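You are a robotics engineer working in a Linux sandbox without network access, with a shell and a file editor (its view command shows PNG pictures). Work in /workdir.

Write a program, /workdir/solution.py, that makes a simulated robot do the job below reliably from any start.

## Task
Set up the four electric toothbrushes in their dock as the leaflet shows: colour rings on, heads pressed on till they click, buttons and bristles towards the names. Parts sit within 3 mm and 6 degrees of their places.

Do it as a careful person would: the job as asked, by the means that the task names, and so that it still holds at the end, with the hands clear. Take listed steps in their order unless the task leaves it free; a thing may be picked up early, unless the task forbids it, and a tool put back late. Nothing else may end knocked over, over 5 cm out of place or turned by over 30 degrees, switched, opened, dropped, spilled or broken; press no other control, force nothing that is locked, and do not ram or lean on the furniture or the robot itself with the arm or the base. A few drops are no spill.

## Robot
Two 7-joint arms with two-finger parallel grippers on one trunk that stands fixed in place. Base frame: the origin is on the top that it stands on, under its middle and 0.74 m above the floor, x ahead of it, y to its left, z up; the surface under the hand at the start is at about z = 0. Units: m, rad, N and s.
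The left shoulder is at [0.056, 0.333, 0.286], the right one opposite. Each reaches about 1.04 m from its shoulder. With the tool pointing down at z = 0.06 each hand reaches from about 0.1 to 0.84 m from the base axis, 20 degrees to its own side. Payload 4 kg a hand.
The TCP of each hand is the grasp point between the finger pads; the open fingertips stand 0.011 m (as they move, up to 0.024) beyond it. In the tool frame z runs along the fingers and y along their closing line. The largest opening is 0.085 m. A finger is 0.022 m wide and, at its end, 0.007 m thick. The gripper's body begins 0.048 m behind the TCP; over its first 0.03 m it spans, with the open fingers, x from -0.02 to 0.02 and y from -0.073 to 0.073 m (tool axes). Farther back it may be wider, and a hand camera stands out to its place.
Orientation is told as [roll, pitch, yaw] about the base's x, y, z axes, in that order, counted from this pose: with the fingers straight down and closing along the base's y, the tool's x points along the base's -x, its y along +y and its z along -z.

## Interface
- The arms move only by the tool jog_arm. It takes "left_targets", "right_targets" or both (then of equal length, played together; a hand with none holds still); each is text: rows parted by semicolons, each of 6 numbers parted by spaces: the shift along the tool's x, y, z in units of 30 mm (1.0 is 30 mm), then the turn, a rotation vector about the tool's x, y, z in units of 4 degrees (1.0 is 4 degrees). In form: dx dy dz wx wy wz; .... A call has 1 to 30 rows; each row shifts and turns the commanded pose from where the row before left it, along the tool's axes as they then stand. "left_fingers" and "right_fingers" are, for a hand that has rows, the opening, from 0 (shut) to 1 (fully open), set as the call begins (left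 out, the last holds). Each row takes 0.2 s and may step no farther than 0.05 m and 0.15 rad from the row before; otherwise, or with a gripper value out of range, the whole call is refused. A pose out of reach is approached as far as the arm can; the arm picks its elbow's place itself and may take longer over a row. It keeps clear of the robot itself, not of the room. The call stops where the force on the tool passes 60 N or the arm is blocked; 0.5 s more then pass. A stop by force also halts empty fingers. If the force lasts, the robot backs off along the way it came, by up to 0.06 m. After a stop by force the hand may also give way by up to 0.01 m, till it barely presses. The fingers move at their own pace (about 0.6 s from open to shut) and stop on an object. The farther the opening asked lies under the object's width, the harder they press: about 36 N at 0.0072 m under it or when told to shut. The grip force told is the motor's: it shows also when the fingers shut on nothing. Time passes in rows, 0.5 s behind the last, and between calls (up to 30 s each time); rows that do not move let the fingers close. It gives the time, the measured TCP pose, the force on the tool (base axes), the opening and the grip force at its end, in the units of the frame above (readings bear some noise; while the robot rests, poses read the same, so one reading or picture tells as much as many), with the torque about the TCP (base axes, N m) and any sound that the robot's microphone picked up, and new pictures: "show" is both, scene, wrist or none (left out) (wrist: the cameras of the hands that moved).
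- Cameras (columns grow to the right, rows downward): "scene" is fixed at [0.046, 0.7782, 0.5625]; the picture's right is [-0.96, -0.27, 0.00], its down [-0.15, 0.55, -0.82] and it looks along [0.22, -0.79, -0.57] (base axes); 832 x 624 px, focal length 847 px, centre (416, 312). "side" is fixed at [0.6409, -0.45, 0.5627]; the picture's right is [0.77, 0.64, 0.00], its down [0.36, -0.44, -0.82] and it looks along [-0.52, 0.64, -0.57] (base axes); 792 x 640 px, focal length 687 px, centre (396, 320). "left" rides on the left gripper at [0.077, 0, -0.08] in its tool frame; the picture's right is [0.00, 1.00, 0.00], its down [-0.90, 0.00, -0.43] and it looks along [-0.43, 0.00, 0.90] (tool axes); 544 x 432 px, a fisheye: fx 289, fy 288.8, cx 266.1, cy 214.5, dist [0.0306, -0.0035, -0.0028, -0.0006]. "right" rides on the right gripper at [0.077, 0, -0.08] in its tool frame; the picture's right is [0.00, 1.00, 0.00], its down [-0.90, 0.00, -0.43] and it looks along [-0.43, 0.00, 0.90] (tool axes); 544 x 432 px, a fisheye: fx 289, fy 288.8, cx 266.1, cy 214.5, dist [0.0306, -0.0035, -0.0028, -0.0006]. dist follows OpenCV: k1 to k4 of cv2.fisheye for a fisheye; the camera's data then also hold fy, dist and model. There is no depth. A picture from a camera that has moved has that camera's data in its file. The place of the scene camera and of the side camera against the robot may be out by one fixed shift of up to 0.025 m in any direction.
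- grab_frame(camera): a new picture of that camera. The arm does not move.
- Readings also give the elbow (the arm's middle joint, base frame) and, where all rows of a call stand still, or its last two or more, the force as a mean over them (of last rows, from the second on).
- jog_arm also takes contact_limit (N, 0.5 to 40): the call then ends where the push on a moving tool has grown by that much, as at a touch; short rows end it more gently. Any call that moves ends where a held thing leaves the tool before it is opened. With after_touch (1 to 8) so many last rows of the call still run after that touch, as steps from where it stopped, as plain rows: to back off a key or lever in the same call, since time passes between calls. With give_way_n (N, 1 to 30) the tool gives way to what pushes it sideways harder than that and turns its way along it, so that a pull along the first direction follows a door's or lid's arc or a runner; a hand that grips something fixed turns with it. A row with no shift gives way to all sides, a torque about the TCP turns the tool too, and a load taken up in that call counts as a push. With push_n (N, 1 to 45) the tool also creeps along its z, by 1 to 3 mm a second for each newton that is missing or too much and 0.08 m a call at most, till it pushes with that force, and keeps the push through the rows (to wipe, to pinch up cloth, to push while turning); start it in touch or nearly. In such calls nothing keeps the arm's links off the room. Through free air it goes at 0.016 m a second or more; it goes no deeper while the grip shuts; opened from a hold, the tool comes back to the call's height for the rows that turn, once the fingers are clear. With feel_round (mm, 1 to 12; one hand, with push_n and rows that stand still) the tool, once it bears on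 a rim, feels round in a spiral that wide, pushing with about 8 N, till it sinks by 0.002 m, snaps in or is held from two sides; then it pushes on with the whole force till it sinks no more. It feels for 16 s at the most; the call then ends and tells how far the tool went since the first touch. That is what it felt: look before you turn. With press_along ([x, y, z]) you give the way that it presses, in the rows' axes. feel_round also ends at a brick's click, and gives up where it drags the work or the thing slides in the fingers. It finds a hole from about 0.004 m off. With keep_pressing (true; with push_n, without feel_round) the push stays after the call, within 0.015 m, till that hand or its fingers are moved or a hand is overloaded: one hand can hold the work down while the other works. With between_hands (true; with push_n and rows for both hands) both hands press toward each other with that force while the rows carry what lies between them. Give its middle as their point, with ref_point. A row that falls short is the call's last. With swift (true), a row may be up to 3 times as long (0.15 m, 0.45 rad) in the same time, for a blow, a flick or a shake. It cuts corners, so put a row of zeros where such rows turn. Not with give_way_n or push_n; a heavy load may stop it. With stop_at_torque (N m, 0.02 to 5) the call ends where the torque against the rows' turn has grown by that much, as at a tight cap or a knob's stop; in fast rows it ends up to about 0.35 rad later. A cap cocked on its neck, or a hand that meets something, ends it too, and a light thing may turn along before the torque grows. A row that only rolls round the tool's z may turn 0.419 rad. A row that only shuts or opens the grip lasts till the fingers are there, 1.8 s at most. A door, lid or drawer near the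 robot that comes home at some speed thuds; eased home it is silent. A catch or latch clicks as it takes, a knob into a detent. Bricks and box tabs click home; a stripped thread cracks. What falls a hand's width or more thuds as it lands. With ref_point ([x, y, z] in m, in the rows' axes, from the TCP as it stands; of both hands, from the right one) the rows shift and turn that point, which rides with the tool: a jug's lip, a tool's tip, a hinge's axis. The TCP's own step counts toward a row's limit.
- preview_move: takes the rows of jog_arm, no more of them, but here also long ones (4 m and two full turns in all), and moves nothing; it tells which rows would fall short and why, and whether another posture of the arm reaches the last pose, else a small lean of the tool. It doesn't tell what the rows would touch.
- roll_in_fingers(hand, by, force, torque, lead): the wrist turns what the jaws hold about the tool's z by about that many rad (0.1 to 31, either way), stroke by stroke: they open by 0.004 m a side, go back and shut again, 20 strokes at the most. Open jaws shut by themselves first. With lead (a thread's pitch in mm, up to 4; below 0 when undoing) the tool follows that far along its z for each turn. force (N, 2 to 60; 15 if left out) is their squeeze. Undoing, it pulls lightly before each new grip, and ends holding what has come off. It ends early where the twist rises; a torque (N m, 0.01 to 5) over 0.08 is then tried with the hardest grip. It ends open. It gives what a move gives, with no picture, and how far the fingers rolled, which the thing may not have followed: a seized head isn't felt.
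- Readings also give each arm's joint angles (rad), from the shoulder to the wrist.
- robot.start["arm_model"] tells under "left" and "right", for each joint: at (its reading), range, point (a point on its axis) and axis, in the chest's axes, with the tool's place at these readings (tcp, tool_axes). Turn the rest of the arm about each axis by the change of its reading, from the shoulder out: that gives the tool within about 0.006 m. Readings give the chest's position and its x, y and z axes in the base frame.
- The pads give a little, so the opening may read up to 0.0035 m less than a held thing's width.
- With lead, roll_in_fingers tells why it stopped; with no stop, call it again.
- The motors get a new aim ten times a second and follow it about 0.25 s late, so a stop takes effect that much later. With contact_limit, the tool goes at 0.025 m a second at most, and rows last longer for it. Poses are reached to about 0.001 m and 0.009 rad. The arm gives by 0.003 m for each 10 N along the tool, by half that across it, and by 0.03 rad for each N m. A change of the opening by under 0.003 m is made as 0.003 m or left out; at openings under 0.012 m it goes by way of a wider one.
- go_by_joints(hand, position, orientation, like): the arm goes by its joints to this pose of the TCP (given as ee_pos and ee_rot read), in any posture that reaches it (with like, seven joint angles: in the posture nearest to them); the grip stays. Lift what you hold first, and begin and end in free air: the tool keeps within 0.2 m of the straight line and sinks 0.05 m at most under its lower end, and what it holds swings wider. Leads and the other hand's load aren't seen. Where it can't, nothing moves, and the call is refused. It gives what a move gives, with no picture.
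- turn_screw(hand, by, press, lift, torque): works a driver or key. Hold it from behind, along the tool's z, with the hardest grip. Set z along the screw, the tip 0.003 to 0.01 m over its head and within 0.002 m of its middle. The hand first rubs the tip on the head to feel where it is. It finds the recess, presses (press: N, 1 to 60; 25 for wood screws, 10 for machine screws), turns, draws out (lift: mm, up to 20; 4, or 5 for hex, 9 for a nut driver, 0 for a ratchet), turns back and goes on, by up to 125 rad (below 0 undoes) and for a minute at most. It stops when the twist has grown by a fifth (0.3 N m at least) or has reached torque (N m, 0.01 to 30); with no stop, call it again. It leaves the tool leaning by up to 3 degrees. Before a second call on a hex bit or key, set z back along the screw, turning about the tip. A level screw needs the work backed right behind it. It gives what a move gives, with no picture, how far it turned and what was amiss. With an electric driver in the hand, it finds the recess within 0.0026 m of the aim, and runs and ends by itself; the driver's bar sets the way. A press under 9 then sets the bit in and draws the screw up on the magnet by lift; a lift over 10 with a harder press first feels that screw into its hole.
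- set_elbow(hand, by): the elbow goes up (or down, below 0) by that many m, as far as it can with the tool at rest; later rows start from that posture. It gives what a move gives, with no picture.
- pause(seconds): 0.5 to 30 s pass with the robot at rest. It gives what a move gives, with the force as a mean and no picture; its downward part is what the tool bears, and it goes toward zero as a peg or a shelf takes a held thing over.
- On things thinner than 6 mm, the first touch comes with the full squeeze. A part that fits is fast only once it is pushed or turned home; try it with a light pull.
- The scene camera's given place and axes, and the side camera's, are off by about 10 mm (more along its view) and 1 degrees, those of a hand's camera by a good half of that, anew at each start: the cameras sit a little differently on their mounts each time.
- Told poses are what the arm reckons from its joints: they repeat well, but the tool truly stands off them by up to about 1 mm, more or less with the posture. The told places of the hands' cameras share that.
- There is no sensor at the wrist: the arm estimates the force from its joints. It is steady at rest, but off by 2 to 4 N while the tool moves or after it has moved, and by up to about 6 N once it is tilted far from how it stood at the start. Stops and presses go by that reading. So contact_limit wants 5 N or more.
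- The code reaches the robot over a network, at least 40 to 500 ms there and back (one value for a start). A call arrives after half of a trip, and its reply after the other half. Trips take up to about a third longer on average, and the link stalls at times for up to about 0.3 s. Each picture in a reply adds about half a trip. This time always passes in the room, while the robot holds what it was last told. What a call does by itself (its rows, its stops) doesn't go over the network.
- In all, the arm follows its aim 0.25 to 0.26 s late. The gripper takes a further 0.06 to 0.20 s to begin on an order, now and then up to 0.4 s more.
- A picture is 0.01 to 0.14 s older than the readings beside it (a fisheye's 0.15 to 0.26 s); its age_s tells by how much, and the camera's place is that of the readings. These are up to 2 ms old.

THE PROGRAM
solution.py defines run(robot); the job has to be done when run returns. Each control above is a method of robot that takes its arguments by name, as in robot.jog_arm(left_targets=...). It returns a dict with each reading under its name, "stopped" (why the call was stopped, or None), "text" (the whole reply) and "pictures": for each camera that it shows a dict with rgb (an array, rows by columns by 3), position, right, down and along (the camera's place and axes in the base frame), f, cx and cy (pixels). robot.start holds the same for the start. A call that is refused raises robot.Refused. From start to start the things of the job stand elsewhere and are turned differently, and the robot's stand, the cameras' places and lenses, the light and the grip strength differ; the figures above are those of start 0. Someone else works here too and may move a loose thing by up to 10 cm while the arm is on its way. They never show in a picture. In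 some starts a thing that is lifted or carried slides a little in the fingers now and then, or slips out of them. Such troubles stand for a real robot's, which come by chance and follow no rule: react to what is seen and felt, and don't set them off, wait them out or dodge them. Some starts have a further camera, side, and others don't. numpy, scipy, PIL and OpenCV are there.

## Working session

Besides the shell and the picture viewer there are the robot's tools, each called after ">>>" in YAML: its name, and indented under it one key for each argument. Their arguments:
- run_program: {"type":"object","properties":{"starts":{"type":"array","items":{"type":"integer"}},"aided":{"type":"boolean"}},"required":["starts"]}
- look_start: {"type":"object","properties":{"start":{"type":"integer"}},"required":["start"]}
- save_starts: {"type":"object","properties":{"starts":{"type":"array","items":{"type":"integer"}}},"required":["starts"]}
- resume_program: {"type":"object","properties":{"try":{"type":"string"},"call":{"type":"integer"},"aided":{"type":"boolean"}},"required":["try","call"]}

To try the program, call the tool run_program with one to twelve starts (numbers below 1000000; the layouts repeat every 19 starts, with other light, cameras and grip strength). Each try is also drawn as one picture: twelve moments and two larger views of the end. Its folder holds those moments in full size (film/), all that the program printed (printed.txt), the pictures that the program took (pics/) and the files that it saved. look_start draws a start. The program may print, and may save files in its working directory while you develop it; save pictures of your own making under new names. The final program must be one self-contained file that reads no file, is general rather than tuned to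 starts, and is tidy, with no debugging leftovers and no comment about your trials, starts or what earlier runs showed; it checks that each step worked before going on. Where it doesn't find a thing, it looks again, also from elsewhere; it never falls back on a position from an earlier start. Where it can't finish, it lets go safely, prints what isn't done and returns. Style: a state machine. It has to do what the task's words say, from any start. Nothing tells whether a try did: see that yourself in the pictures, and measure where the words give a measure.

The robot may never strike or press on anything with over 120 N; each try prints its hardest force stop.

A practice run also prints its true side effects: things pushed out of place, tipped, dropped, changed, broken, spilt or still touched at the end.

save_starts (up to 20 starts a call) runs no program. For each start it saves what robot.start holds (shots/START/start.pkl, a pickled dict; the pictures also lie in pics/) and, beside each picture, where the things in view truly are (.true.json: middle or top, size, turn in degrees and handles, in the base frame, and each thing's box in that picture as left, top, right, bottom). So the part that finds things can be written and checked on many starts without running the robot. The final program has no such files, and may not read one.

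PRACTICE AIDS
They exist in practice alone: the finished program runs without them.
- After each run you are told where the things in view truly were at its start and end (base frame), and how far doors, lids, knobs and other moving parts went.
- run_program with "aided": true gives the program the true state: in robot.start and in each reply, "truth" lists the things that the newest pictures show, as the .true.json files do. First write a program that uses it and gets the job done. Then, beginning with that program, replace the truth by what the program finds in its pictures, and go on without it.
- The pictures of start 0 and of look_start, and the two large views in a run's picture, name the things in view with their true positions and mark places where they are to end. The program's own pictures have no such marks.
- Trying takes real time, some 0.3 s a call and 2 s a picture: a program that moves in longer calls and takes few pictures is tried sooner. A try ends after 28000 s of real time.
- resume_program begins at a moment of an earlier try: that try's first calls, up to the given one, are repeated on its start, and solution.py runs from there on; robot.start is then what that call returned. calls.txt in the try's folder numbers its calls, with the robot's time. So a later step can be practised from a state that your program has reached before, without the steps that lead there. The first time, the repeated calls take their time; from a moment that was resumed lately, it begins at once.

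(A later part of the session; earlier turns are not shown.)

```bash
cd /workdir; cat src/c_hand.py src/d_view.py src/e_fit.py
```

```text
# ---------------------------------------------------------------- motion

class Hand:
    """One arm with its gripper and camera."""

    def __init__(self, robot, side):
        self.robot, self.side = robot, side
        self.chain = Chain(robot.start, side)
        self.inward = -1 if side == "left" else 1
        self.rest = np.array([0.3 * self.inward, -0.4, 0, 0.4, 0, 1.6, 0]) * self.chain.signs
        self.resting = False
        self.mount = np.zeros(3), np.eye(3)
        self.table_tint = np.array([0.31, -0.29, 4.6])
        self.offsets = []
        self.note(robot.start)
        self.aim = self.pose

    def note(self, reply):
        """Takes in the readings of a reply; poses are told in the frame that the camera's place is told in."""
        read = {key[len(self.side) + 1:]: value for key, value in reply.items() if key.startswith(self.side + "_")}
        self.joints = np.array(read["joint angles"])
        self.opening = read["width"]
        self.force = np.array(read.get("mean force", read["force"]))
        self.clicked = any(line.startswith("heard") and ("snap" in line or "click" in line)
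                           for line in reply.get("text", "").splitlines())
        position = np.array(read["ee_pos"])
        axes = Rotation.from_euler("xyz", read["ee_rot"]).as_matrix() @ TOOL_DOWN
        picture = reply.get("pictures", {}).get(self.side)
        if picture is not None:
            self.view = View(picture, self)
            seen_position, seen_axes = self.view.tool
            self.offsets.append([*(seen_position - position), *turn_of(seen_axes @ axes.T)])
        offset = np.median(self.offsets[-9:], 0) if self.offsets else np.zeros(6)
        self.pose = position + offset[:3], turn(offset[3:]) @ axes

    def _rows(self, pose, step):
        start, start_axes = self.aim
        shift, spin = pose[0] - start, turn_of(start_axes.T @ pose[1])
        count = max(1, math.ceil(length(shift) / step), math.ceil(length(spin) / min(0.14, 6 * step)))
        return [[*shift @ start_axes @ turn(spin * i / count) / count / 0.03, *np.degrees(spin / count) / 4]
                for i in range(count)]

    def _targets(self, rows):
        return {self.side + "_targets": "; ".join(" ".join(f"{value:.5f}" for value in row) for row in rows)}

    def _call(self, control, **arguments):
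        """Tells whether the call ended at a touch that it was to stop at; any other stop is trouble."""
        try:
            reply = control(**arguments)
        except self.robot.Refused as refusal:
            raise Refusal(f"a move was refused: {refusal}") from None
        self.note(reply)
        stopped = reply["stopped"]
        if stopped:
            self.aim = self.pose
            if not ("contact_limit" in arguments and "asked" in stopped):
                raise Trouble(stopped)
        return bool(stopped)

    def can_reach(self, pose):
        return "fall short" not in self.robot.preview_move(**self._targets(self._rows(pose, 0.045)))["text"]

    def glide(self, pose, step=0.035, touch=None, look=False):
        """Goes straight to a pose. With touch, ends at that force and tells whether it did."""
        rows = self._rows(pose, step) + [[0] * 6] * (3 if look else 0)
        for i in range(0, len(rows), 30):
            options = {"contact_limit": touch} if touch else {}
            if look and i + 30 >= len(rows):
                options["show"] = "wrist"
            if self._call(self.robot.jog_arm, **self._targets(rows[i:i + 30]), **options):
                return True
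        astray = length(self.pose[0] - pose[0]) > 0.002 or length(turn_of(self.pose[1].T @ pose[1])) > 0.02
        self.aim = self.pose if astray else pose
        return False

    def wait(self):
        self._call(self.robot.jog_arm, **self._targets([[0] * 6] * 3))

    def look(self):
        self._call(self.robot.jog_arm, **self._targets([[0] * 6] * 2), show="wrist")

    def fingers(self, opening):
        self._call(self.robot.jog_arm, **self._targets([[0] * 6]), **{self.side + "_fingers": opening / OPEN})

    def open_wide(self):
        if self.opening < OPEN - 0.001:
            self.fingers(OPEN)

    def push_home(self, floor, force):
        """Pushes straight down in small steps, up to that force or down to that height; tells whether it clicked."""
        start, unloaded = self.pose[0], self.force[2]
        clicked = self.clicked
        while not clicked and self.force[2] - unloaded < force and self.pose[0][2] > floor:
            drift = (self.pose[0] - start) * (1, 1, 0)
            goal = self.aim[0] - 0.6 * drift - 0.002 * UP, self.aim[1]
            self._call(self.robot.jog_arm, **self._targets(self._rows(goal, 0.001) + [[0] * 6] * 2))
            self.aim, clicked = goal, self.clicked
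        eased = raised(self.aim, 0.0003 * max(self.force[2] - unloaded, 0))
        self._call(self.robot.jog_arm, **self._targets(self._rows(eased, 0.004)))
        self.aim = eased
        return clicked

    def travel(self, goal, space, spheres):
        """Goes to a posture by a clear way that keeps as high over the table as its ends allow."""
        tips, tools, _, _ = self.chain.forward(np.array([self.joints, goal]))
        lowest = (tips[:, 2:] + tools[:, 2] @ spheres[:, :3].T - spheres[:, 3]).min()
        space = Space(space)
        space.add_box(np.zeros(3), np.eye(3), (2, 2, min(lowest - 0.015, CRUISE - 0.025)))
        stops = self.chain.route(self.joints, goal, space, spheres)
        self.resting = False
        for start, end in zip(stops, stops[1:]):
            self._swing(start, end)
        if length(self.pose[0] - tips[1]) > 0.02:
            raise Trouble("the arm did not get where it was sent")
        self.resting = goal is self.rest

    def _swing(self, start, end):
        """Goes along a line in joint space, in legs along which the tool goes nearly straight.

        A long leg that the robot refuses is halved; a short one is done as a glide.
        """
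        tips, tools, _, _ = self.chain.forward(np.linspace(start, end, 13))
        sags = min(tips[0, 2], tips[-1, 2]) - tips[:, 2].min() > 0.02
        if length(tips - np.linspace(tips[0], tips[-1], 13)).max() < 0.1 and not sags:
            angles = Rotation.from_matrix(tools[-1] @ TOOL_DOWN).as_euler("xyz")
            try:
                self._call(self.robot.go_by_joints, hand=self.side, position=tips[-1].tolist(),
                           orientation=angles.tolist(), like=end.tolist())
                self.aim = self.pose
                return
            except Refusal:
                if np.abs(end - start).max() < 0.7:
                    self.glide((tips[-1], tools[-1]))
                    return
        self._swing(start, (start + end) / 2)
        self._swing((start + end) / 2, end)


# ---------------------------------------------------------------- pictures

# Each colour as its hue, the leeway in hue (both in degrees), and its ranges of saturation and lightness.
COLOURS = {
    "table": (-38, 15, 0.19, 0.65, -1.4, 1.0),
    "wood": (-72, 24, 0.11, 0.45, 0.25, 9),
    "white": (0, 999, -1, 0.19, 0.10, 9),
    "black": (0, 999, -1, 0.24, -9, -0.1),
    "pink": (20, 18, 0.16, 9, -0.6, 9),
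    "green": (-138, 28, 0.22, 9, -1.0, 9),
    "red": (-10, 14, 0.48, 9, -1.4, 0.7),
    "purple": (50, 20, 0.24, 9, -1.0, 0.9),
    "yellow": (-77, 17, 0.36, 9, -0.9, 1.0),
    "blue": (120, 26, 0.16, 9, -1.0, 0.75),
    "bristle": (158, 22, 0.17, 9, -0.9, 9),
}
# Weights under which the change in tint from a handle's body to its grey panel sums to more than 1.
PANEL_STEPS = {"black": (0, 0, 2.4), "white": (0, 0, -5.9), "pink": (-7.8, -2.9, 0), "green": (5.3, 4.8, 0)}
TABLE_TINT = np.array([0.27, -0.21, 0.0])


def ramp(value, width):
    return np.clip(0.5 + value / width, 0, 1)


class View:
    """One picture of a hand's camera, with the place that it was taken from."""

    def __init__(self, picture, hand):
        self.hand = hand
        self.rgb = np.asarray(picture["rgb"])
        self.opening = hand.opening
        self.focal = np.array([picture["f"], picture.get("fy", picture["f"])])
        self.centre = np.array([picture["cx"], picture["cy"]])
        self.bend = np.append(np.asarray(picture["dist"], float)[::-1], 1.0)
        axes = turn(turn_of(np.array([picture["right"], picture["down"], picture["along"]]).T @ CAMERA_AXES.T))
        self.tool = picture["position"] - axes @ CAMERA_PLACE, axes
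        self.size = np.array(self.rgb.shape[1::-1])
        self.light = cv2.GaussianBlur((self.rgb / np.float32(255)) ** 2.2, (0, 0), 0.7)
        self.gripper = Space()
        for middle, half in hand_boxes(hand.opening):
            self.gripper.add_box(self.tool[0] + axes @ middle, axes, half)
        self.lattice = grid(np.arange(0.0, self.size[1], 4), np.arange(0.0, self.size[0], 4))[:, ::-1]
        self.screens = self.depth = self.tones = None

    @property
    def place(self):
        shift, spin = self.hand.mount
        return self.tool[0] + self.tool[1] @ (OPEN_TIP + shift + spin @ (CAMERA_PLACE - OPEN_TIP))

    @property
    def axes(self):
        return self.tool[1] @ self.hand.mount[1] @ CAMERA_AXES

    def project(self, points):
        local = (points - self.place) @ self.axes
        aside = length(local[..., :2]) + 1e-12
        angle = np.minimum(np.arctan2(aside, local[..., 2]), 1.6)
        return self.centre + self.focal * local[..., :2] * (angle * np.polyval(self.bend, angle ** 2) / aside)[..., None]

    def rays(self, pixels):
        flat = (pixels - self.centre) / self.focal
        angle = bent = length(flat) + 1e-12
        for _ in range(5):
            angle = bent / np.polyval(self.bend, angle ** 2)
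        local = np.concatenate([flat * (np.sin(angle) / bent)[..., None], np.cos(angle)[..., None]], -1)
        return local @ self.axes.T

    def shows(self, pixels, margin):
        within = (pixels > margin).all(-1) & (pixels < self.size - 1 - margin).all(-1)
        return within & (length((pixels - self.centre) / self.focal) < 1.08)

    def on_level(self, pixels, height):
        """Where the pixels' rays meet the level plane at that height."""
        rays = self.rays(pixels)
        return self.place + rays * ((height - self.place[2]) / np.minimum(rays[..., 2:], -0.02))

    @staticmethod
    def sample(image, pixels):
        """The image's values at the pixels, zero outside of it."""
        flat = pixels.reshape(-1, 2).astype(np.float32)
        padded = np.concatenate([flat, np.zeros((1024 - len(flat) % 1024, 2), np.float32)]).reshape(-1, 1024, 2)
        values = cv2.remap(image, padded, None, cv2.INTER_LINEAR).reshape((-1,) + image.shape[2:])
        return values[:len(flat)].reshape(pixels.shape[:-1] + image.shape[2:])

    def screen(self, space):
        """Notes what stands in the camera's way, besides its own gripper."""
        depth = Space(space, self.gripper).depth(self.place, self.rays(self.lattice))
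        depth = np.where(self.shows(self.lattice, -1), np.minimum(depth, 3.0), 0).astype(np.float32)
        self.depth = cv2.erode(depth.reshape(math.ceil(self.size[1] / 4), -1), np.ones((3, 3)))
        self.screens = space
        if self.tones is None:
            self.tones = self._tones()

    def past(self, space):
        """The same picture, with more things in the camera's way."""
        view = copy.copy(self)
        view.screen(Space(self.screens, space))
        return view

    def _tones(self):
        """Red and blue against green, and lightness, with the table as the reference for the light's cast and strength.

        Highlights are bleached, and have less of the cast.
        """
        logs = np.log(cv2.GaussianBlur(self.rgb.astype(np.float32), (0, 0), 0.7) + 8)
        tint = np.dstack([logs[..., 0] - logs[..., 1], logs[..., 2] - logs[..., 1], logs.mean(-1)])
        spots = self.on_level(self.lattice, 0.0)
        values = tint[::4, ::4].reshape(-1, 3)[self.sees(spots) & (length(spots - WORKPLACE) < 0.45)]
        brown = values[(values[:, 0] > 0.17) & (values[:, 1] < -0.1) & (np.abs(values[:, :2].sum(1)) < 0.22)]
        if len(brown) > 300:
            self.hand.table_tint = np.median(brown, 0)
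        unbleached = np.where([True, True, False], np.clip(2 * (5.55 - tint[..., 2:]), 0, 1), 1)
        return (tint - unbleached * (self.hand.table_tint - TABLE_TINT)).astype(np.float32)

    def sees(self, points):
        return self.sample(self.depth, self.project(points) / 4) > length(points - self.place)

    def tints(self, points):
        return self.sample(self.tones, self.project(points))

    def likeness(self, points, colour):
        """How well the picture has that colour at the points, from 0 to 1."""
        hue, leeway, palest, fullest, darkest, lightest = COLOURS[colour]
        red, blue, light = np.moveaxis(self.tints(points), -1, 0)
        saturation = np.hypot(red, blue)
        off = np.abs(np.degrees(wrap(np.arctan2(blue, red) - math.radians(hue))))
        return (ramp(leeway - off, 8) * ramp(saturation - palest, 0.08) * ramp(fullest - saturation, 0.08)
                * ramp(light - darkest, 0.3) * ramp(lightest - light, 0.3))


# ---------------------------------------------------------------- fitting shapes to edges
#
# An outline is a table with one row per edge point, in the thing's own frame: the point, the direction
# across the edge as seen from the eye, and the shade (1: darker outside, -1: brighter outside, 0: either).

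def crease(eye, points, along, outward, shade):
    """The outline of an edge that is fixed on the thing."""
    across = unit(np.cross(along, points - eye))
    across *= np.sign((across * outward).sum(-1))[:, None]
    return np.column_stack([points, across, np.full(len(points), shade)])


def rim(eye, middle, radius, shade=0, count=32, facing=UP):
    """The edge round a cylinder's end, as far as the cylinder itself does not hide it."""
    spokes = circle(count) @ frame_along(facing).T
    points = middle + radius * spokes
    seen = (((eye - points) * spokes).sum(-1) > 0) | ((eye - middle) @ facing > 0)
    return crease(eye, points, np.cross(facing, spokes), spokes, shade)[seen]


def line(eye, start, end, outward, shade=0, count=20):
    return crease(eye, np.linspace(start, end, count), np.subtract(end, start), outward, shade)


def flanks(eye, profile, heights, shade=0):
    """The silhouette of a turned body whose profile is given as rows of height and radius."""
    levels, radii = np.transpose(profile)
    radius = np.interp(heights, levels, radii)
    slope = (np.interp(heights + 0.001, levels, radii) - np.interp(heights - 0.001, levels, radii)) / 0.002
    cosine = (radius + slope * (eye[2] - heights)) / max(length(eye[:2]), 1e-6)
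    seen = np.abs(cosine) < 0.97
    angle = math.atan2(eye[1], eye[0]) + np.outer([1, -1], np.arccos(cosine[seen])).ravel()
    radius, slope, heights = (np.tile(values[seen], 2) for values in (radius, slope, heights))
    across = unit(np.column_stack([np.cos(angle), np.sin(angle), -slope]))
    return np.column_stack([radius * np.cos(angle), radius * np.sin(angle), heights, across, np.full(len(angle), shade)])


class Edges:
    """The edges that one picture shows near a thing's outline."""

    def __init__(self, view, outline, pose, reach, cover):
        position, axes = pose
        table = outline((view.place - position) @ axes)
        points, across = position + table[:, :3] @ axes.T, table[:, 3:6] @ axes.T
        pixels = view.project(points)
        seen = view.shows(pixels, 4)
        if outline is not finger_outline:
            seen &= ~view.gripper.hides(view.place, points + 0.001 * across)
        if cover:
            seen &= ~cover.hides(view.place, points)
        points, across, pixels, shade = points[seen], across[seen], pixels[seen], table[seen, 6]
        normal = (view.project(points + 1e-4 * across) - pixels) / 1e-4
        self.view, self.points, self.pixels, self.normal = view, points, pixels, unit(normal)
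        self.gain = across * length(normal)[:, None]
        self.offset, self.strength = self._search(shade, reach)
        self.found = self.strength > 0.45

    def _search(self, shade, reach):
        steps = np.arange(-reach - 1, reach + 1.01, 0.25)
        colours = self.view.sample(self.view.light, self.pixels[:, None] + self.normal[:, None] * steps[:, None])
        fall = colours[:, :-4] - colours[:, 4:]
        strength = np.where(shade[:, None] == 0, length(fall), shade[:, None] * fall.sum(-1) / math.sqrt(3))
        left, middle, right, steps = strength[:, :-2], strength[:, 1:-1], strength[:, 2:], steps[3:-3]
        peaks = np.where((middle >= left) & (middle > right), middle, 0) * 7 / (colours[:, 3:-3].mean(-1) + 0.004) ** 0.75
        best = (np.sqrt(np.abs(peaks)) * np.sign(peaks) * np.exp(-0.5 * (steps / reach) ** 2)).argmax(1)
        left, middle, right, peak = (values[np.arange(len(best)), best] for values in (left, middle, right, peaks))
        return steps[best] + 0.125 * (left - right) / np.minimum(left - 2 * middle + right, -1e-6), peak

    def pose_columns(self, pivot, frame):
        """How the outline moves in the picture as the thing shifts and turns along the frame's axes."""
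        return np.column_stack([self.gain @ frame, np.cross(self.points - pivot, self.gain) @ frame])


def solve(columns, offsets, spread, gone, scale):
    """The robust least squares step, under a prior of that spread from which the estimate has gone so far."""
    step = np.zeros(len(spread))
    for width in (4 * scale, 2 * scale, scale, scale, scale):
        weight = 1 / (1 + ((offsets - columns @ step) / width) ** 2) ** 2
        information = columns.T @ (columns * weight[:, None]) + np.diag(spread ** -2.0)
        step = np.linalg.solve(information, columns.T @ (weight * offsets) - gone / spread ** 2)
    return step, information


class Fit:
    """A thing's pose, refined on the edges in some pictures.

    spread tells how far the first guess may be off: shifts and turns along the frame's axes, about the pivot.
    """

    def __init__(self, outline, pose, views, spread, reach=4.0, cover=None, frame=np.eye(3), pivot=None):
        position, axes = pose
        pivot = position if pivot is None else pivot
        gone = np.zeros(6)
        self.pose = pose
        for reach in np.geomspace(reach, 1.5, 5):
            edges = [Edges(view, outline, self.pose, reach, cover) for view in views]
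            found = np.concatenate([e.found for e in edges])
            columns = np.concatenate([e.pose_columns(pivot + frame @ gone[:3], frame) for e in edges])
            offsets = np.concatenate([e.offset for e in edges])
            step, information = solve(columns[found], offsets[found], np.array(spread), gone, 0.4 * reach)
            gone += step
            spin = turn(frame @ gone[3:])
            self.pose = pivot + frame @ gone[:3] + spin @ (position - pivot), spin @ axes
        self.agrees = found & (np.abs(offsets - columns @ step) < 0.8)
        self.count = int(self.agrees.sum())
        self.strength = np.sqrt(np.concatenate([e.strength for e in edges])[self.agrees]).sum()
        self.shown = len(found)
        self.support = self.count / max(self.shown, 1)
        self.doubt = np.sqrt(np.diag(np.linalg.inv(information)))
        self.edges, self.change = edges, gone


def sight_fingers(views):
    """Finds how a camera is shifted on its hand, from where its pictures show the open fingertips."""
    view = copy.copy(views[0])
    view.light = np.median([each.light for each in views], 0)
    tips, axes = compose(view.tool, (OPEN_TIP, np.eye(3)))
    guesses = grid(*[np.linspace(-0.018, 0.018, 7)] * 3)
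    fits = [Fit(finger_outline, (view.tool[0] + axes @ guess, axes), [view], (0.008,) * 3 + (0.012,) * 3, 9, None,
                axes, tips + axes @ guess) for guess in guesses]
    best = np.argmax([fit.strength for fit in fits])
    view.hand.mount = view.hand.mount[0] - guesses[best] - fits[best].change[:3], view.hand.mount[1]


def calibrate(views, outline, pose, reach):
    """Finds how the cameras are turned about the fingertips, and the pose of a thing that they show on the table."""
    hands = list({view.hand.side: view.hand for view in views}.values())
    spread = np.array([0.02, 0.02, 0.0005, 0.001, 0.001, 0.1] + [0.012] * 3 * len(hands))
    for reach in np.geomspace(reach, 1.5, 7):
        columns, offsets = [], []
        for view in views:
            edges = Edges(view, outline, pose, reach, None)
            mount = -edges.pose_columns(*compose(view.tool, (OPEN_TIP, np.eye(3))))[:, 3:]
            block = [edges.pose_columns(pose[0], np.eye(3))] + [mount * (hand is view.hand) for hand in hands]
            columns.append(np.hstack(block)[edges.found])
            offsets.append(edges.offset[edges.found])
        gone = np.concatenate([[0, 0, pose[0][2], *turn_of(pose[1] @ about_z(-yaw_of(pose[1])))[:2], 0]]
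                              + [turn_of(hand.mount[1]) for hand in hands])
        step, _ = solve(np.concatenate(columns) / 3, np.concatenate(offsets) / 3, spread, gone, 0.4 * reach / 3)
        pose = pose[0] + step[:3], turn(step[3:6]) @ pose[1]
        for hand, change in zip(hands, step[6:].reshape(-1, 3)):
            hand.mount = hand.mount[0], turn(change) @ hand.mount[1]
    return pose


def finger_outline(eye):
    """The end and the far side of each open finger's pad."""
    corners = [np.array([-0.0114, side * 0.043, 0.0105]) for side in (1, -1)]
    return np.concatenate([line(eye, corner + (0.004, 0, 0), corner + (0.017, 0, 0), UP, -1, 10) for corner in corners]
                          + [line(eye, corner - 0.005 * UP, corner - 0.02 * UP, (-1, 0, 0), -1, 10) for corner in corners])


def dock_outline(eye):
    parts = [rim(eye, dot, 0.0047, count=12) for dot in DOTS]
    for top in SOCKETS + UP * (RIM_TOP - DOCK_TOP):
        parts += [rim(eye, top, 0.0186, 1), rim(eye, top, 0.0142, -1)]
    return np.concatenate(parts)


def slab_outline(eye, half, corner, height, shade=1):
    """The silhouette of a flat block with rounded corners."""
    spokes = np.concatenate([circle(24), np.repeat(circle(4), 14, 0)]).round(9)
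    slide = np.where(spokes == 0, np.append(np.zeros(24), np.tile(np.linspace(-1, 1, 14), 4))[:, None], np.sign(spokes))
    points = slide * [half[0] - corner, half[1] - corner, 0] + corner * spokes
    points[:, 2] = np.where(((eye - points) * spokes).sum(-1) > 0, 0.3 * height, 0.9 * height)
    return crease(eye, points, np.cross(UP, spokes), spokes, shade)


def dock_body_outline(eye):
    return slab_outline(eye, DOCK_HALF, 0.027, DOCK_TOP)


def handle_outline(eye):
    return np.concatenate([flanks(eye, HANDLE_PROFILE, np.arange(0.006, 0.137, 0.004)),
                           flanks(eye, ((0, 0.002), (1, 0.002)), np.linspace(0.155, 0.167, 6)),
                           rim(eye, UP * 0.001, 0.0133, facing=-UP),
                           rim(eye, UP * SHOULDER, 0.009, count=24),
                           rim(eye, UP * NECK_TOP, 0.0046, count=12)])


def panel_outline(eye):
    """The edges of the grey panel and the button on a handle's front."""
    spokes = apply(about_z(np.linspace(-PANEL_ANGLE, PANEL_ANGLE, 8)), FRONT)
    around = np.cross(UP, spokes)
    heights = np.linspace(PANEL_FOOT + 0.004, PANEL_TOP - 0.004, 14)
    edges = [crease(eye, 0.0136 * spokes[i] + np.outer(heights, UP), UP, around[i], 0) for i in (0, -1)]
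    edges += [crease(eye, 0.0136 * spokes[1:-1] + UP * z, around[1:-1], UP, 0) for z in (PANEL_FOOT, PANEL_TOP)]
    table = np.concatenate(edges + [rim(eye, BUTTON, BUTTON_RADIUS, count=10, facing=FRONT)])
    sight = eye - table[:, :3]
    ahead = (unit(table[:, :2]) * sight[:, :2]).sum(1)
    return table[(ahead > 0.2 * length(sight)) & (ahead > np.sqrt(0.7 * length(sight)) * length(sight[:, :2]))]


def ring_outline(eye):
    """A ring's silhouette and the edge of its hole; from near by, the edges that its bright top has as well."""
    spokes = circle(28)
    near = spokes @ eye > RING_OUTER

    def edge(radius, height, where, shade=0):
        return crease(eye, radius * spokes + height * UP, np.cross(UP, spokes), spokes, shade)[where]

    edges = [edge(RING_OUTER, RING_HEIGHT, ~near), edge(RING_INNER, RING_HEIGHT, near), edge(RING_OUTER, 0, near),
             edge(RING_INNER, RING_HEIGHT, ~near, -1),
             flanks(eye, ((0, RING_OUTER), (1, RING_OUTER)), np.linspace(0.002, 0.006, 3))]
    if length(eye) < 0.16:
        through = length(RING_INNER * spokes[:, :2] + eye[:2] * RING_HEIGHT / eye[2]) < RING_INNER - 0.001
        edges += [edge(RING_OUTER, RING_HEIGHT, spokes @ eye > 0.6 * length(eye[:2]), 1), edge(RING_INNER, 0, through)]
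    return np.concatenate(edges)


def head_outline(eye):
    disc = UP * DISC_AT
    return np.concatenate([flanks(eye, HEAD_PROFILE, np.arange(0.002, 0.056, 0.003)),
                           rim(eye, UP * 0.0005, 0.007, facing=-UP),
                           rim(eye, disc - 0.003 * FRONT, 0.0062, count=20, facing=-FRONT),
                           rim(eye, disc + 0.0035 * FRONT, DISC_RADIUS, count=20, facing=FRONT),
                           rim(eye, disc + 0.011 * FRONT, 0.006, count=20, facing=FRONT)])


def holder_outline(eye):
    return slab_outline(eye, HOLDER_HALF, 0.018, HOLDER_TOP)


def leaflet_outline(eye):
    """The leaflet's frame lies in the middle of its lower edge."""
    slope = np.array([0, LEAFLET_DEPTH, LEAFLET_TOP])
    corner = np.array([LEAFLET_HALF, 0, 0.002])
    sides = [line(eye, corner * (side, 1, 1), corner * (side, 1, 1) + 0.5 * slope, (side, 0, 0), 1) for side in (1, -1)]
    return np.concatenate(sides + [line(eye, corner * (-1, 1, 1), corner, FRONT, 1, count=40)])
```

```bash
cd /workdir; cat src/f_find.py src/g_parts.py
```

```text
# ---------------------------------------------------------------- finding things

CELL = 0.005
CELLS = grid(np.arange(-60, 200) * CELL, np.arange(-200, 200) * CELL, [0.0]).reshape(260, 400, 3)
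FLAT = (0.01, 0.01, 0.0003, 0.002, 0.002, 0.1)


def cell_of(points):
    """The row and column of the cell under each point."""
    index = np.rint((points[..., :2] - CELLS[0, 0, :2]) / CELL).astype(int)
    return tuple(np.moveaxis(np.clip(index, 0, np.array(CELLS.shape[:2]) - 1), -1, 0))


def top_view(views, colour, height):
    """For each cell, the share of the pictures that show that colour there, and how many show it at all."""
    points = CELLS + height * UP
    total, count = np.zeros((2,) + CELLS.shape[:2], np.float32)
    for view in views:
        seen = view.sees(points)
        total[seen] += view.likeness(points[seen], colour)
        count += seen
    return (total + 0.02) / (count + 0.1), count


def match(zones, span, count):
    """The poses on the table at which each zone (image, x from, x to, y from, y to) lies best on its image."""
    half = int(max(max(map(abs, bounds)) for _, *bounds in zones) * 1.2 / CELL) + 2
    offsets = grid(*[np.arange(-half, half + 1) * CELL] * 2, [0.0]).reshape(2 * half + 1, -1, 3)
    best, yaws = np.zeros((2,) + CELLS.shape[:2])
    for yaw in np.arange(0, span, math.radians(5)):
        x, y, _ = np.moveaxis(offsets @ about_z(yaw), -1, 0)
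        score = 1.0
        for image, left, right, near, far in zones:
            kernel = ((x >= left) & (x <= right) & (y >= near) & (y <= far)).astype(np.float32)
            score = score * cv2.filter2D(image, -1, kernel / kernel.sum(), borderType=cv2.BORDER_CONSTANT)
        yaws[score > best] = yaw
        best = np.maximum(best, score)
    poses, least = [], max(0.01, 0.2 * best.max())
    while len(poses) < count and best.max() > least:
        cell = np.unravel_index(best.argmax(), best.shape)
        poses.append((CELLS[cell], about_z(yaws[cell])))
        best[length(CELLS - CELLS[cell]) < 0.06] = 0
    return poses


def best_fit(outline, poses, views, reach, cover, least):
    """The pose of a thing on the table that the edges bear out best, if they do so well enough."""
    fits = [Fit(outline, pose, views, FLAT, reach, cover) for pose in poses]
    fits = [fit for fit in fits if fit.support > least and fit.count > 30]
    return max(fits, key=lambda fit: fit.support).pose if fits else None


def find_slabs(views, colour, half, height):
    """Where there may be a flat block of that colour with table round it; poses are known but for a half turn."""
    inside, table = top_view(views, colour, height)[0], top_view(views, "table", height)[0]
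    around = (0.25 + 0.75 * table) * (1 - 0.6 * inside)
    x, y = half
    return match([(inside, 0.012 - x, 0, 0.007 - y, y - 0.007), (inside, 0, x - 0.012, 0.007 - y, y - 0.007),
                  (around, -x, x, y + 0.006, y + 0.02), (around, -x, x, -y - 0.02, -y - 0.006),
                  (around, x + 0.005, x + 0.02, -y, y), (around, -x - 0.02, -x - 0.005, -y, y)], math.pi, 4)


def find_dock(views, cover, calibrating=False):
    for pose in find_slabs(views, "white", DOCK_HALF, DOCK_TOP):
        if calibrating:
            pose = calibrate(views, dock_body_outline, pose, 14)
        else:
            pose = Fit(dock_body_outline, pose, views, FLAT, 10, cover).pose
        pose = best_fit(dock_outline, [pose, (pose[0], pose[1] @ about_z(math.pi))], views, 3, cover, 0.4)
        if pose:
            return calibrate(views, dock_outline, pose, 3) if calibrating else pose
    return None


def find_holder(views, cover):
    return best_fit(holder_outline, find_slabs(views, "wood", HOLDER_HALF, HOLDER_TOP), views, 6, cover, 0.35)


def find_leaflet(views, cover):
    paper, table = top_view(views, "white", 0.0)[0], 0.1 + 0.9 * top_view(views, "table", 0.0)[0]
    x = LEAFLET_HALF
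    zones = [(paper, 0.01 - x, -x / 2, 0.006, 0.06), (paper, x / 2, x - 0.01, 0.006, 0.06),
             (table, -x, 0, -0.02, -0.005), (table, 0, x, -0.02, -0.005),
             (table, x + 0.01, x + 0.04, -0.02, 0.02), (table, -x - 0.04, -x - 0.01, -0.02, 0.02)]
    return best_fit(leaflet_outline, match(zones, 2 * math.pi, 1), views, 12, cover, 0.3)


def find_wall(table, leaflet):
    """The table's straight edge behind the leaflet: the way towards it, and its distance from the origin."""
    ways = apply(about_z(np.radians(np.arange(-30.0, 31))), leaflet[1][:, 1])
    reach = CELLS[table][::3] @ ways.T
    far = np.percentile(reach, 99.8, axis=0)
    best = (reach > far - 0.04).sum(0).argmax()
    return ways[best], far[best]


def disc(radius):
    return cv2.getStructuringElement(cv2.MORPH_ELLIPSE, (2 * round(radius / CELL) + 1,) * 2)


def largest_patch(mask):
    labels, _ = ndimage.label(cv2.morphologyEx(mask.astype(np.uint8), cv2.MORPH_OPEN, disc(0.01)))
    return labels == 1 + np.bincount(labels.ravel(), minlength=2)[1:].argmax()


def hull_of(mask):
    corners = cv2.convexHull(cv2.findNonZero(mask.astype(np.uint8)))
    return cv2.fillConvexPoly(np.zeros(mask.shape, np.uint8), corners, 1) > 0


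# ---------------------------------------------------------------- the parts

YAWS = np.radians(np.arange(0, 360, 15))
STEEP_PITCHES = np.radians([0, -15, 15, -30, 30, -45, 45, -60, 60])
FLAT_PITCHES = np.radians([-45, 45, -55, 55, -65, 65, -75, 75, -90, 90])


def probe_table(*groups):
    """Probes as colours and rows of point, offset across the line of sight, and weight (below 0: not that colour)."""
    rows = [(colour, [*point, aside, weight]) for colour, points, offsets, weight in groups
            for point in points for aside in offsets]
    return np.array([colour for colour, _ in rows]), np.array([row for _, row in rows])


def on_axis(*heights):
    return np.outer(heights, UP)


class Part:
    """One of the things to be put in place; pose is where it was last seen.

    Each kind tells: bulk (capsules along its axis: from, to, radius), the height and width at which it is held,
    the heights to hold it at when it lies, how deep the pads bite and how far the fingers open for it, the height of its seat over the socket's floor,
    how far above the seat it can still be stuck (entry) or is surely in (snug), and the cost of each twist in it.
    """

    rolls = perches = (0.0,)
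    steadiness = 1.0
    worth_a_look = False

    def __init__(self, slot):
        self.slot = slot
        self.pose = None
        self.lost = True
        self.tries = 0
        self.doubted = []

    def settle(self, pose):
        """Notes the part at a new place."""
        self.pose, self.lost = pose, False
        self.views = []

    def doubt(self):
        """Notes that the part was not borne out where it seemed to be."""
        self.doubted.append(self.pose[0] + self.pose[1] @ self.probes[1][0, :3])
        self.lost = True

    def gripped(self):
        """Notes that the fingers have shut on the part."""

    def released(self, pose):
        self.pose = pose

    def looseness(self, narrowing):
        """How far the part may have slid down (the likeliest first) and how far it may have swung about each axis,
        in fingers that have closed by that much since they took it."""
        return (0.0, 0.0025, 0.005, 0.008), self.play

    @property
    def radius(self):
        return self.bulk[0][2]

    @property
    def middle(self):
        return self.pose[0] + self.hold / 2 * self.pose[1][:, 2]

    @property
    def upright(self):
        return self.pose[1][2, 2] > 0.9

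    @property
    def plumb(self):
        return self.pose[1][2, 2] > math.cos(math.radians(4))

    def capsules(self, pose):
        return [(pose[0] + low * pose[1][:, 2], pose[0] + high * pose[1][:, 2], radius)
                for low, high, radius in self.bulk]

    def solid(self, pose):
        space = Space()
        for capsule in self.capsules(pose):
            space.add_capsule(*capsule)
        return space

    def spheres(self, pose):
        return np.array([[*centre, radius + 0.004] for start, end, radius in self.capsules(pose)
                         for centre in np.linspace(start, end, 2 + int(length(end - start) / 0.015))])

    def resemblance(self, views, positions, axes, cover=None, alone=True):
        """How much the pictures look as if the part were at each pose, and how much of it they show, summed.

        With alone, its colour beside the pose counts against it.
        """
        colours, table = self.probes
        points = positions[:, None] + table[:, :3] @ inverse(axes)
        inside, outside = np.maximum(table[:, 4], 0), np.maximum(-table[:, 4], 0) * alone
        total, shown = np.zeros((2, len(positions)))
        for view in views:
            probes = points + table[:, 3:4] * unit(np.cross(points - view.place, axes[..., None, :, 2]))
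            seen, like = view.sees(probes), np.zeros(probes.shape[:2])
            if cover:
                seen &= ~cover.hides(view.place, probes.reshape(-1, 3)).reshape(seen.shape)
            score = 1.0
            for colour in set(colours):
                mine = colours == colour
                like[:, mine] = view.likeness(probes[:, mine], colour) * seen[:, mine]
                score = score * (like @ (inside * mine)) / (seen @ (inside * mine) + 1e-6)
            share = seen @ inside / inside.sum()
            total += share * score * (1 - like @ outside / np.maximum(seen @ outside, 1))
            shown += share
        return total, shown

    def standing(self):
        """The ways that the part can stand on a spot, as offset and axes."""
        return [(np.zeros(3), about_z(roll)) for roll in self.rolls]

    def lying(self):
        """The ways that the part can lie with its first probe over a spot."""
        frames = [about_z(yaw) @ about_y(math.pi / 2) @ about_z(roll) for yaw in YAWS for roll in self.rolls[::3]]
        return [(self.radius * UP - axes @ self.probes[1][0, :3] * (1, 1, 0), axes) for axes in frames]

    def grips(self):
        """The tool's poses in the part's frame, in rows by yaw, and the cost of each."""
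        up = self.pose[1][2]
        if self.upright:
            choices = YAWS, STEEP_PITCHES, [self.hold]
        else:
            choices = YAWS + math.atan2(up[1], up[0]), FLAT_PITCHES, self.lying_holds
        yaw, pitch, hold = grid(*choices).T.reshape(3, len(YAWS), -1)
        axes = tool_axes(yaw, pitch)
        ahead, aside, down = np.moveaxis(up @ axes, -1, 0)
        spare = (self.hold if self.upright else self.radius) - 0.002
        share = np.minimum(spare / (0.011 * np.abs(ahead) + self.bite * np.abs(down) + 1e-9), 1)
        pad = np.stack([-0.011 * (1 - share) * np.sign(ahead.round(1)), 0 * share, 0.0235 - self.bite * share], -1)
        position = hold[..., None] * UP - apply(axes, pad)
        body = hand_spheres(self.opening)
        body = body[body[:, 2] < -0.05]
        centres = position[..., None, :] + body[:, :3] @ inverse(axes)
        clear = self.solid((np.zeros(3), np.eye(3))).distance(centres) > body[:, 3]
        usable = (np.abs(aside) < 0.2) & (down < -0.45) & clear.all(-1)
        return (position, axes), np.where(usable, 2.0 * np.abs(pitch) + (hold != hold[0, 0]), np.inf)


class Handle(Part):
    bulk = ((0.0135, 0.115, 0.0135), (0.115, 0.138, 0.0105), (0.138, 0.167, 0.004))
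    hold, width, bite, opening = 0.111, 0.0256, 0.0065, 0.042
    lying_holds, play = (0.111, 0.058, 0.015), (0.008, 0.035, 0)
    seat, entry, snug = 0.0, RIM_TOP - DOCK_TOP, 0.010
    twists = np.where(YAWS == 0, 0, 6 + np.abs(wrap(YAWS)))
    outline = staticmethod(handle_outline)

    def __init__(self, slot):
        super().__init__(slot)
        colour = BRUSHES[slot][0]
        self.name = colour + " handle"
        self.telltale = PANEL_STEPS[colour]
        self.probes = probe_table((colour, on_axis(0.118, 0.130, 0.105, 0.022, 0.010), [0], 1),
                                  (colour, on_axis(0.045, 0.080), [-0.009, 0.009], 0.5),
                                  (colour, on_axis(0.020, 0.060, 0.110), [-0.021, 0.021], -1))

    def settle(self, pose):
        super().settle(pose)
        self.yaw_doubt = math.inf
        self.votes = np.zeros(len(YAWS))
        self.looks = 0

    def released(self, pose):
        """Its front is to be checked again where it now stands."""
        self.pose, self.looks = pose, 0
        self.yaw_doubt += 0.08
        self.votes *= min(1, 4 / max(self.votes.max(), 1))

    def looseness(self, narrowing):
        """The fingers close further as the handle's taper slides down between them."""
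        if narrowing < 0.0015:
            return (0.0,), self.play
        return 0.025 + 0.003 * np.array([0, -1, 1, -2, 2]), (0.04, 0.04, 0)

    @property
    def worth_a_look(self):
        return self.upright and self.yaw_doubt > math.radians(2) and self.looks < 5

    def read_front(self, view, position, cover):
        """Takes in what a picture, which shows the handle at that position, tells of the way that it faces."""
        self.votes += self._votes(view, position, cover)
        best, distance = self.votes.argmax(), length(view.place - position - BUTTON[2] * self.pose[1][:, 2])
        if self.votes[best] < 3:
            self.yaw_doubt = math.inf
        if self.votes[best] < 3 or distance > 0.43:
            return
        if self.votes[best] > self.votes[[-1, 0, 1]].max() + 1 or math.isinf(self.yaw_doubt):
            self._spin(YAWS[best])
            self.votes, self.yaw_doubt = np.roll(self.votes, -best), 0.15
        axes = self.pose[1]
        fit = Fit(lambda eye: np.concatenate([handle_outline(eye), panel_outline(eye)]), (position, axes), [view],
                  (0.001, 0.001, 0.001, 0.003, 0.003, 0.15), 1 / distance, cover, axes)
        panel = Fit(panel_outline, fit.pose, [view], (1e-5,) * 6, 1.5, cover)
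        if panel.count >= 8 and panel.support > 0.55:
            spin, doubt = fit.change[5], math.hypot(fit.doubt[5], 0.01)
            share = self.yaw_doubt ** 2 / (self.yaw_doubt ** 2 + doubt ** 2)
            self._spin(share * spin)
            self.yaw_doubt = max(doubt * math.sqrt(share), abs(spin) * min(share, 1 - share), 0.015)

    def _spin(self, angle):
        self.pose = self.pose[0], self.pose[1] @ about_z(angle)

    def _votes(self, view, position, cover):
        """For each turn of the handle, how much the picture speaks for a panel there."""
        spokes = apply(self.pose[1] @ about_z(np.radians(np.arange(0, 360, 5))), FRONT)
        points = position + 0.0135 * spokes[:, None] + np.outer([PANEL_TOP - 0.005, PANEL_TOP + 0.005], self.pose[1][:, 2])
        sight = view.place - points[:, 0]
        head_on = (unit(sight) * spokes).sum(1)
        hidden = cover.hides(view.place, points.reshape(-1, 3)).reshape(points.shape[:2]) | ~view.sees(points)
        plain = ~hidden.any(1) & (head_on > max(0.45 * head_on.max(), 0.14))
        weight = plain * np.clip(0.5 * head_on / length(sight), 0, 1) ** 2
        contrast = (view.tints(points[:, 0]) - view.tints(points[:, 1])) @ self.telltale
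        return ndimage.convolve1d(weight * np.clip(4 * (contrast - 1), -1, 1), np.ones(15), mode="wrap")[::3]


class Ring(Part):
    bulk = ((0.0039, 0.0041, RING_OUTER),)
    hold, width, bite, opening = 0.006, 0.0164, 0.0065, 0.030
    lying_holds, play = (RING_HEIGHT / 2,), (0.008, 0.07, 0)
    seat, entry, snug = SHOULDER, SHAFT_TOP - SHOULDER, 0.004
    twists = np.zeros(len(YAWS))
    yaw_doubt = 0.0
    outline = staticmethod(ring_outline)

    def __init__(self, slot):
        super().__init__(slot)
        colour = BRUSHES[slot][1]
        self.name = colour + " ring"
        self.probes = probe_table((colour, 0.0072 * circle(8) + 0.006 * UP, [0], 1),
                                  (colour, 0.018 * circle(8) + 0.004 * UP, [0], -1))


class Head(Part):
    bulk = ((0.007, 0.060, 0.007), (0.068, 0.070, 0.0085))
    hold, width, bite, opening = DISC_AT, 0.0132, 0.0085, 0.026
    lying_holds, play = (0.018, 0.036), (0.05, 0.04, 0.15)
    seat, entry, snug = NECK_TOP, SHAFT_TOP - NECK_TOP, 0.017
    twists = np.where(YAWS == 0, 0, np.inf)
    rolls, perches, steadiness = YAWS[::2], (0.0, 0.005, 0.010, 0.015), 0.5
    outline = staticmethod(head_outline)
    probes = probe_table(("bristle", on_axis(DISC_AT + 0.001) + 0.008 * FRONT, [-0.002, 0.002], 2),
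                         ("white", on_axis(DISC_AT + 0.003), [-0.002, 0.002], 1),
                         ("white", on_axis(0.025, 0.050), [0], 0.5),
                         ("bristle", on_axis(DISC_AT) - 0.003 * FRONT, [-0.018, 0.018], -1))

    def __init__(self, slot):
        super().__init__(slot)
        self.name = f"head of the {BRUSHES[slot][0]} brush"
        self.pressed = self.home = False

    def settle(self, pose):
        super().settle(pose)
        self.yaw_doubt = 0.3

    def gripped(self):
        self.pressed = self.home = False

    def grips(self):
        """A standing head is pinched by the edge of its disc, a lying one by its stem."""
        grips, cost = super().grips()
        return grips, cost + np.where(self.upright & (np.abs(grips[1][..., 1] @ FRONT) > 0.1), np.inf, 0)
```

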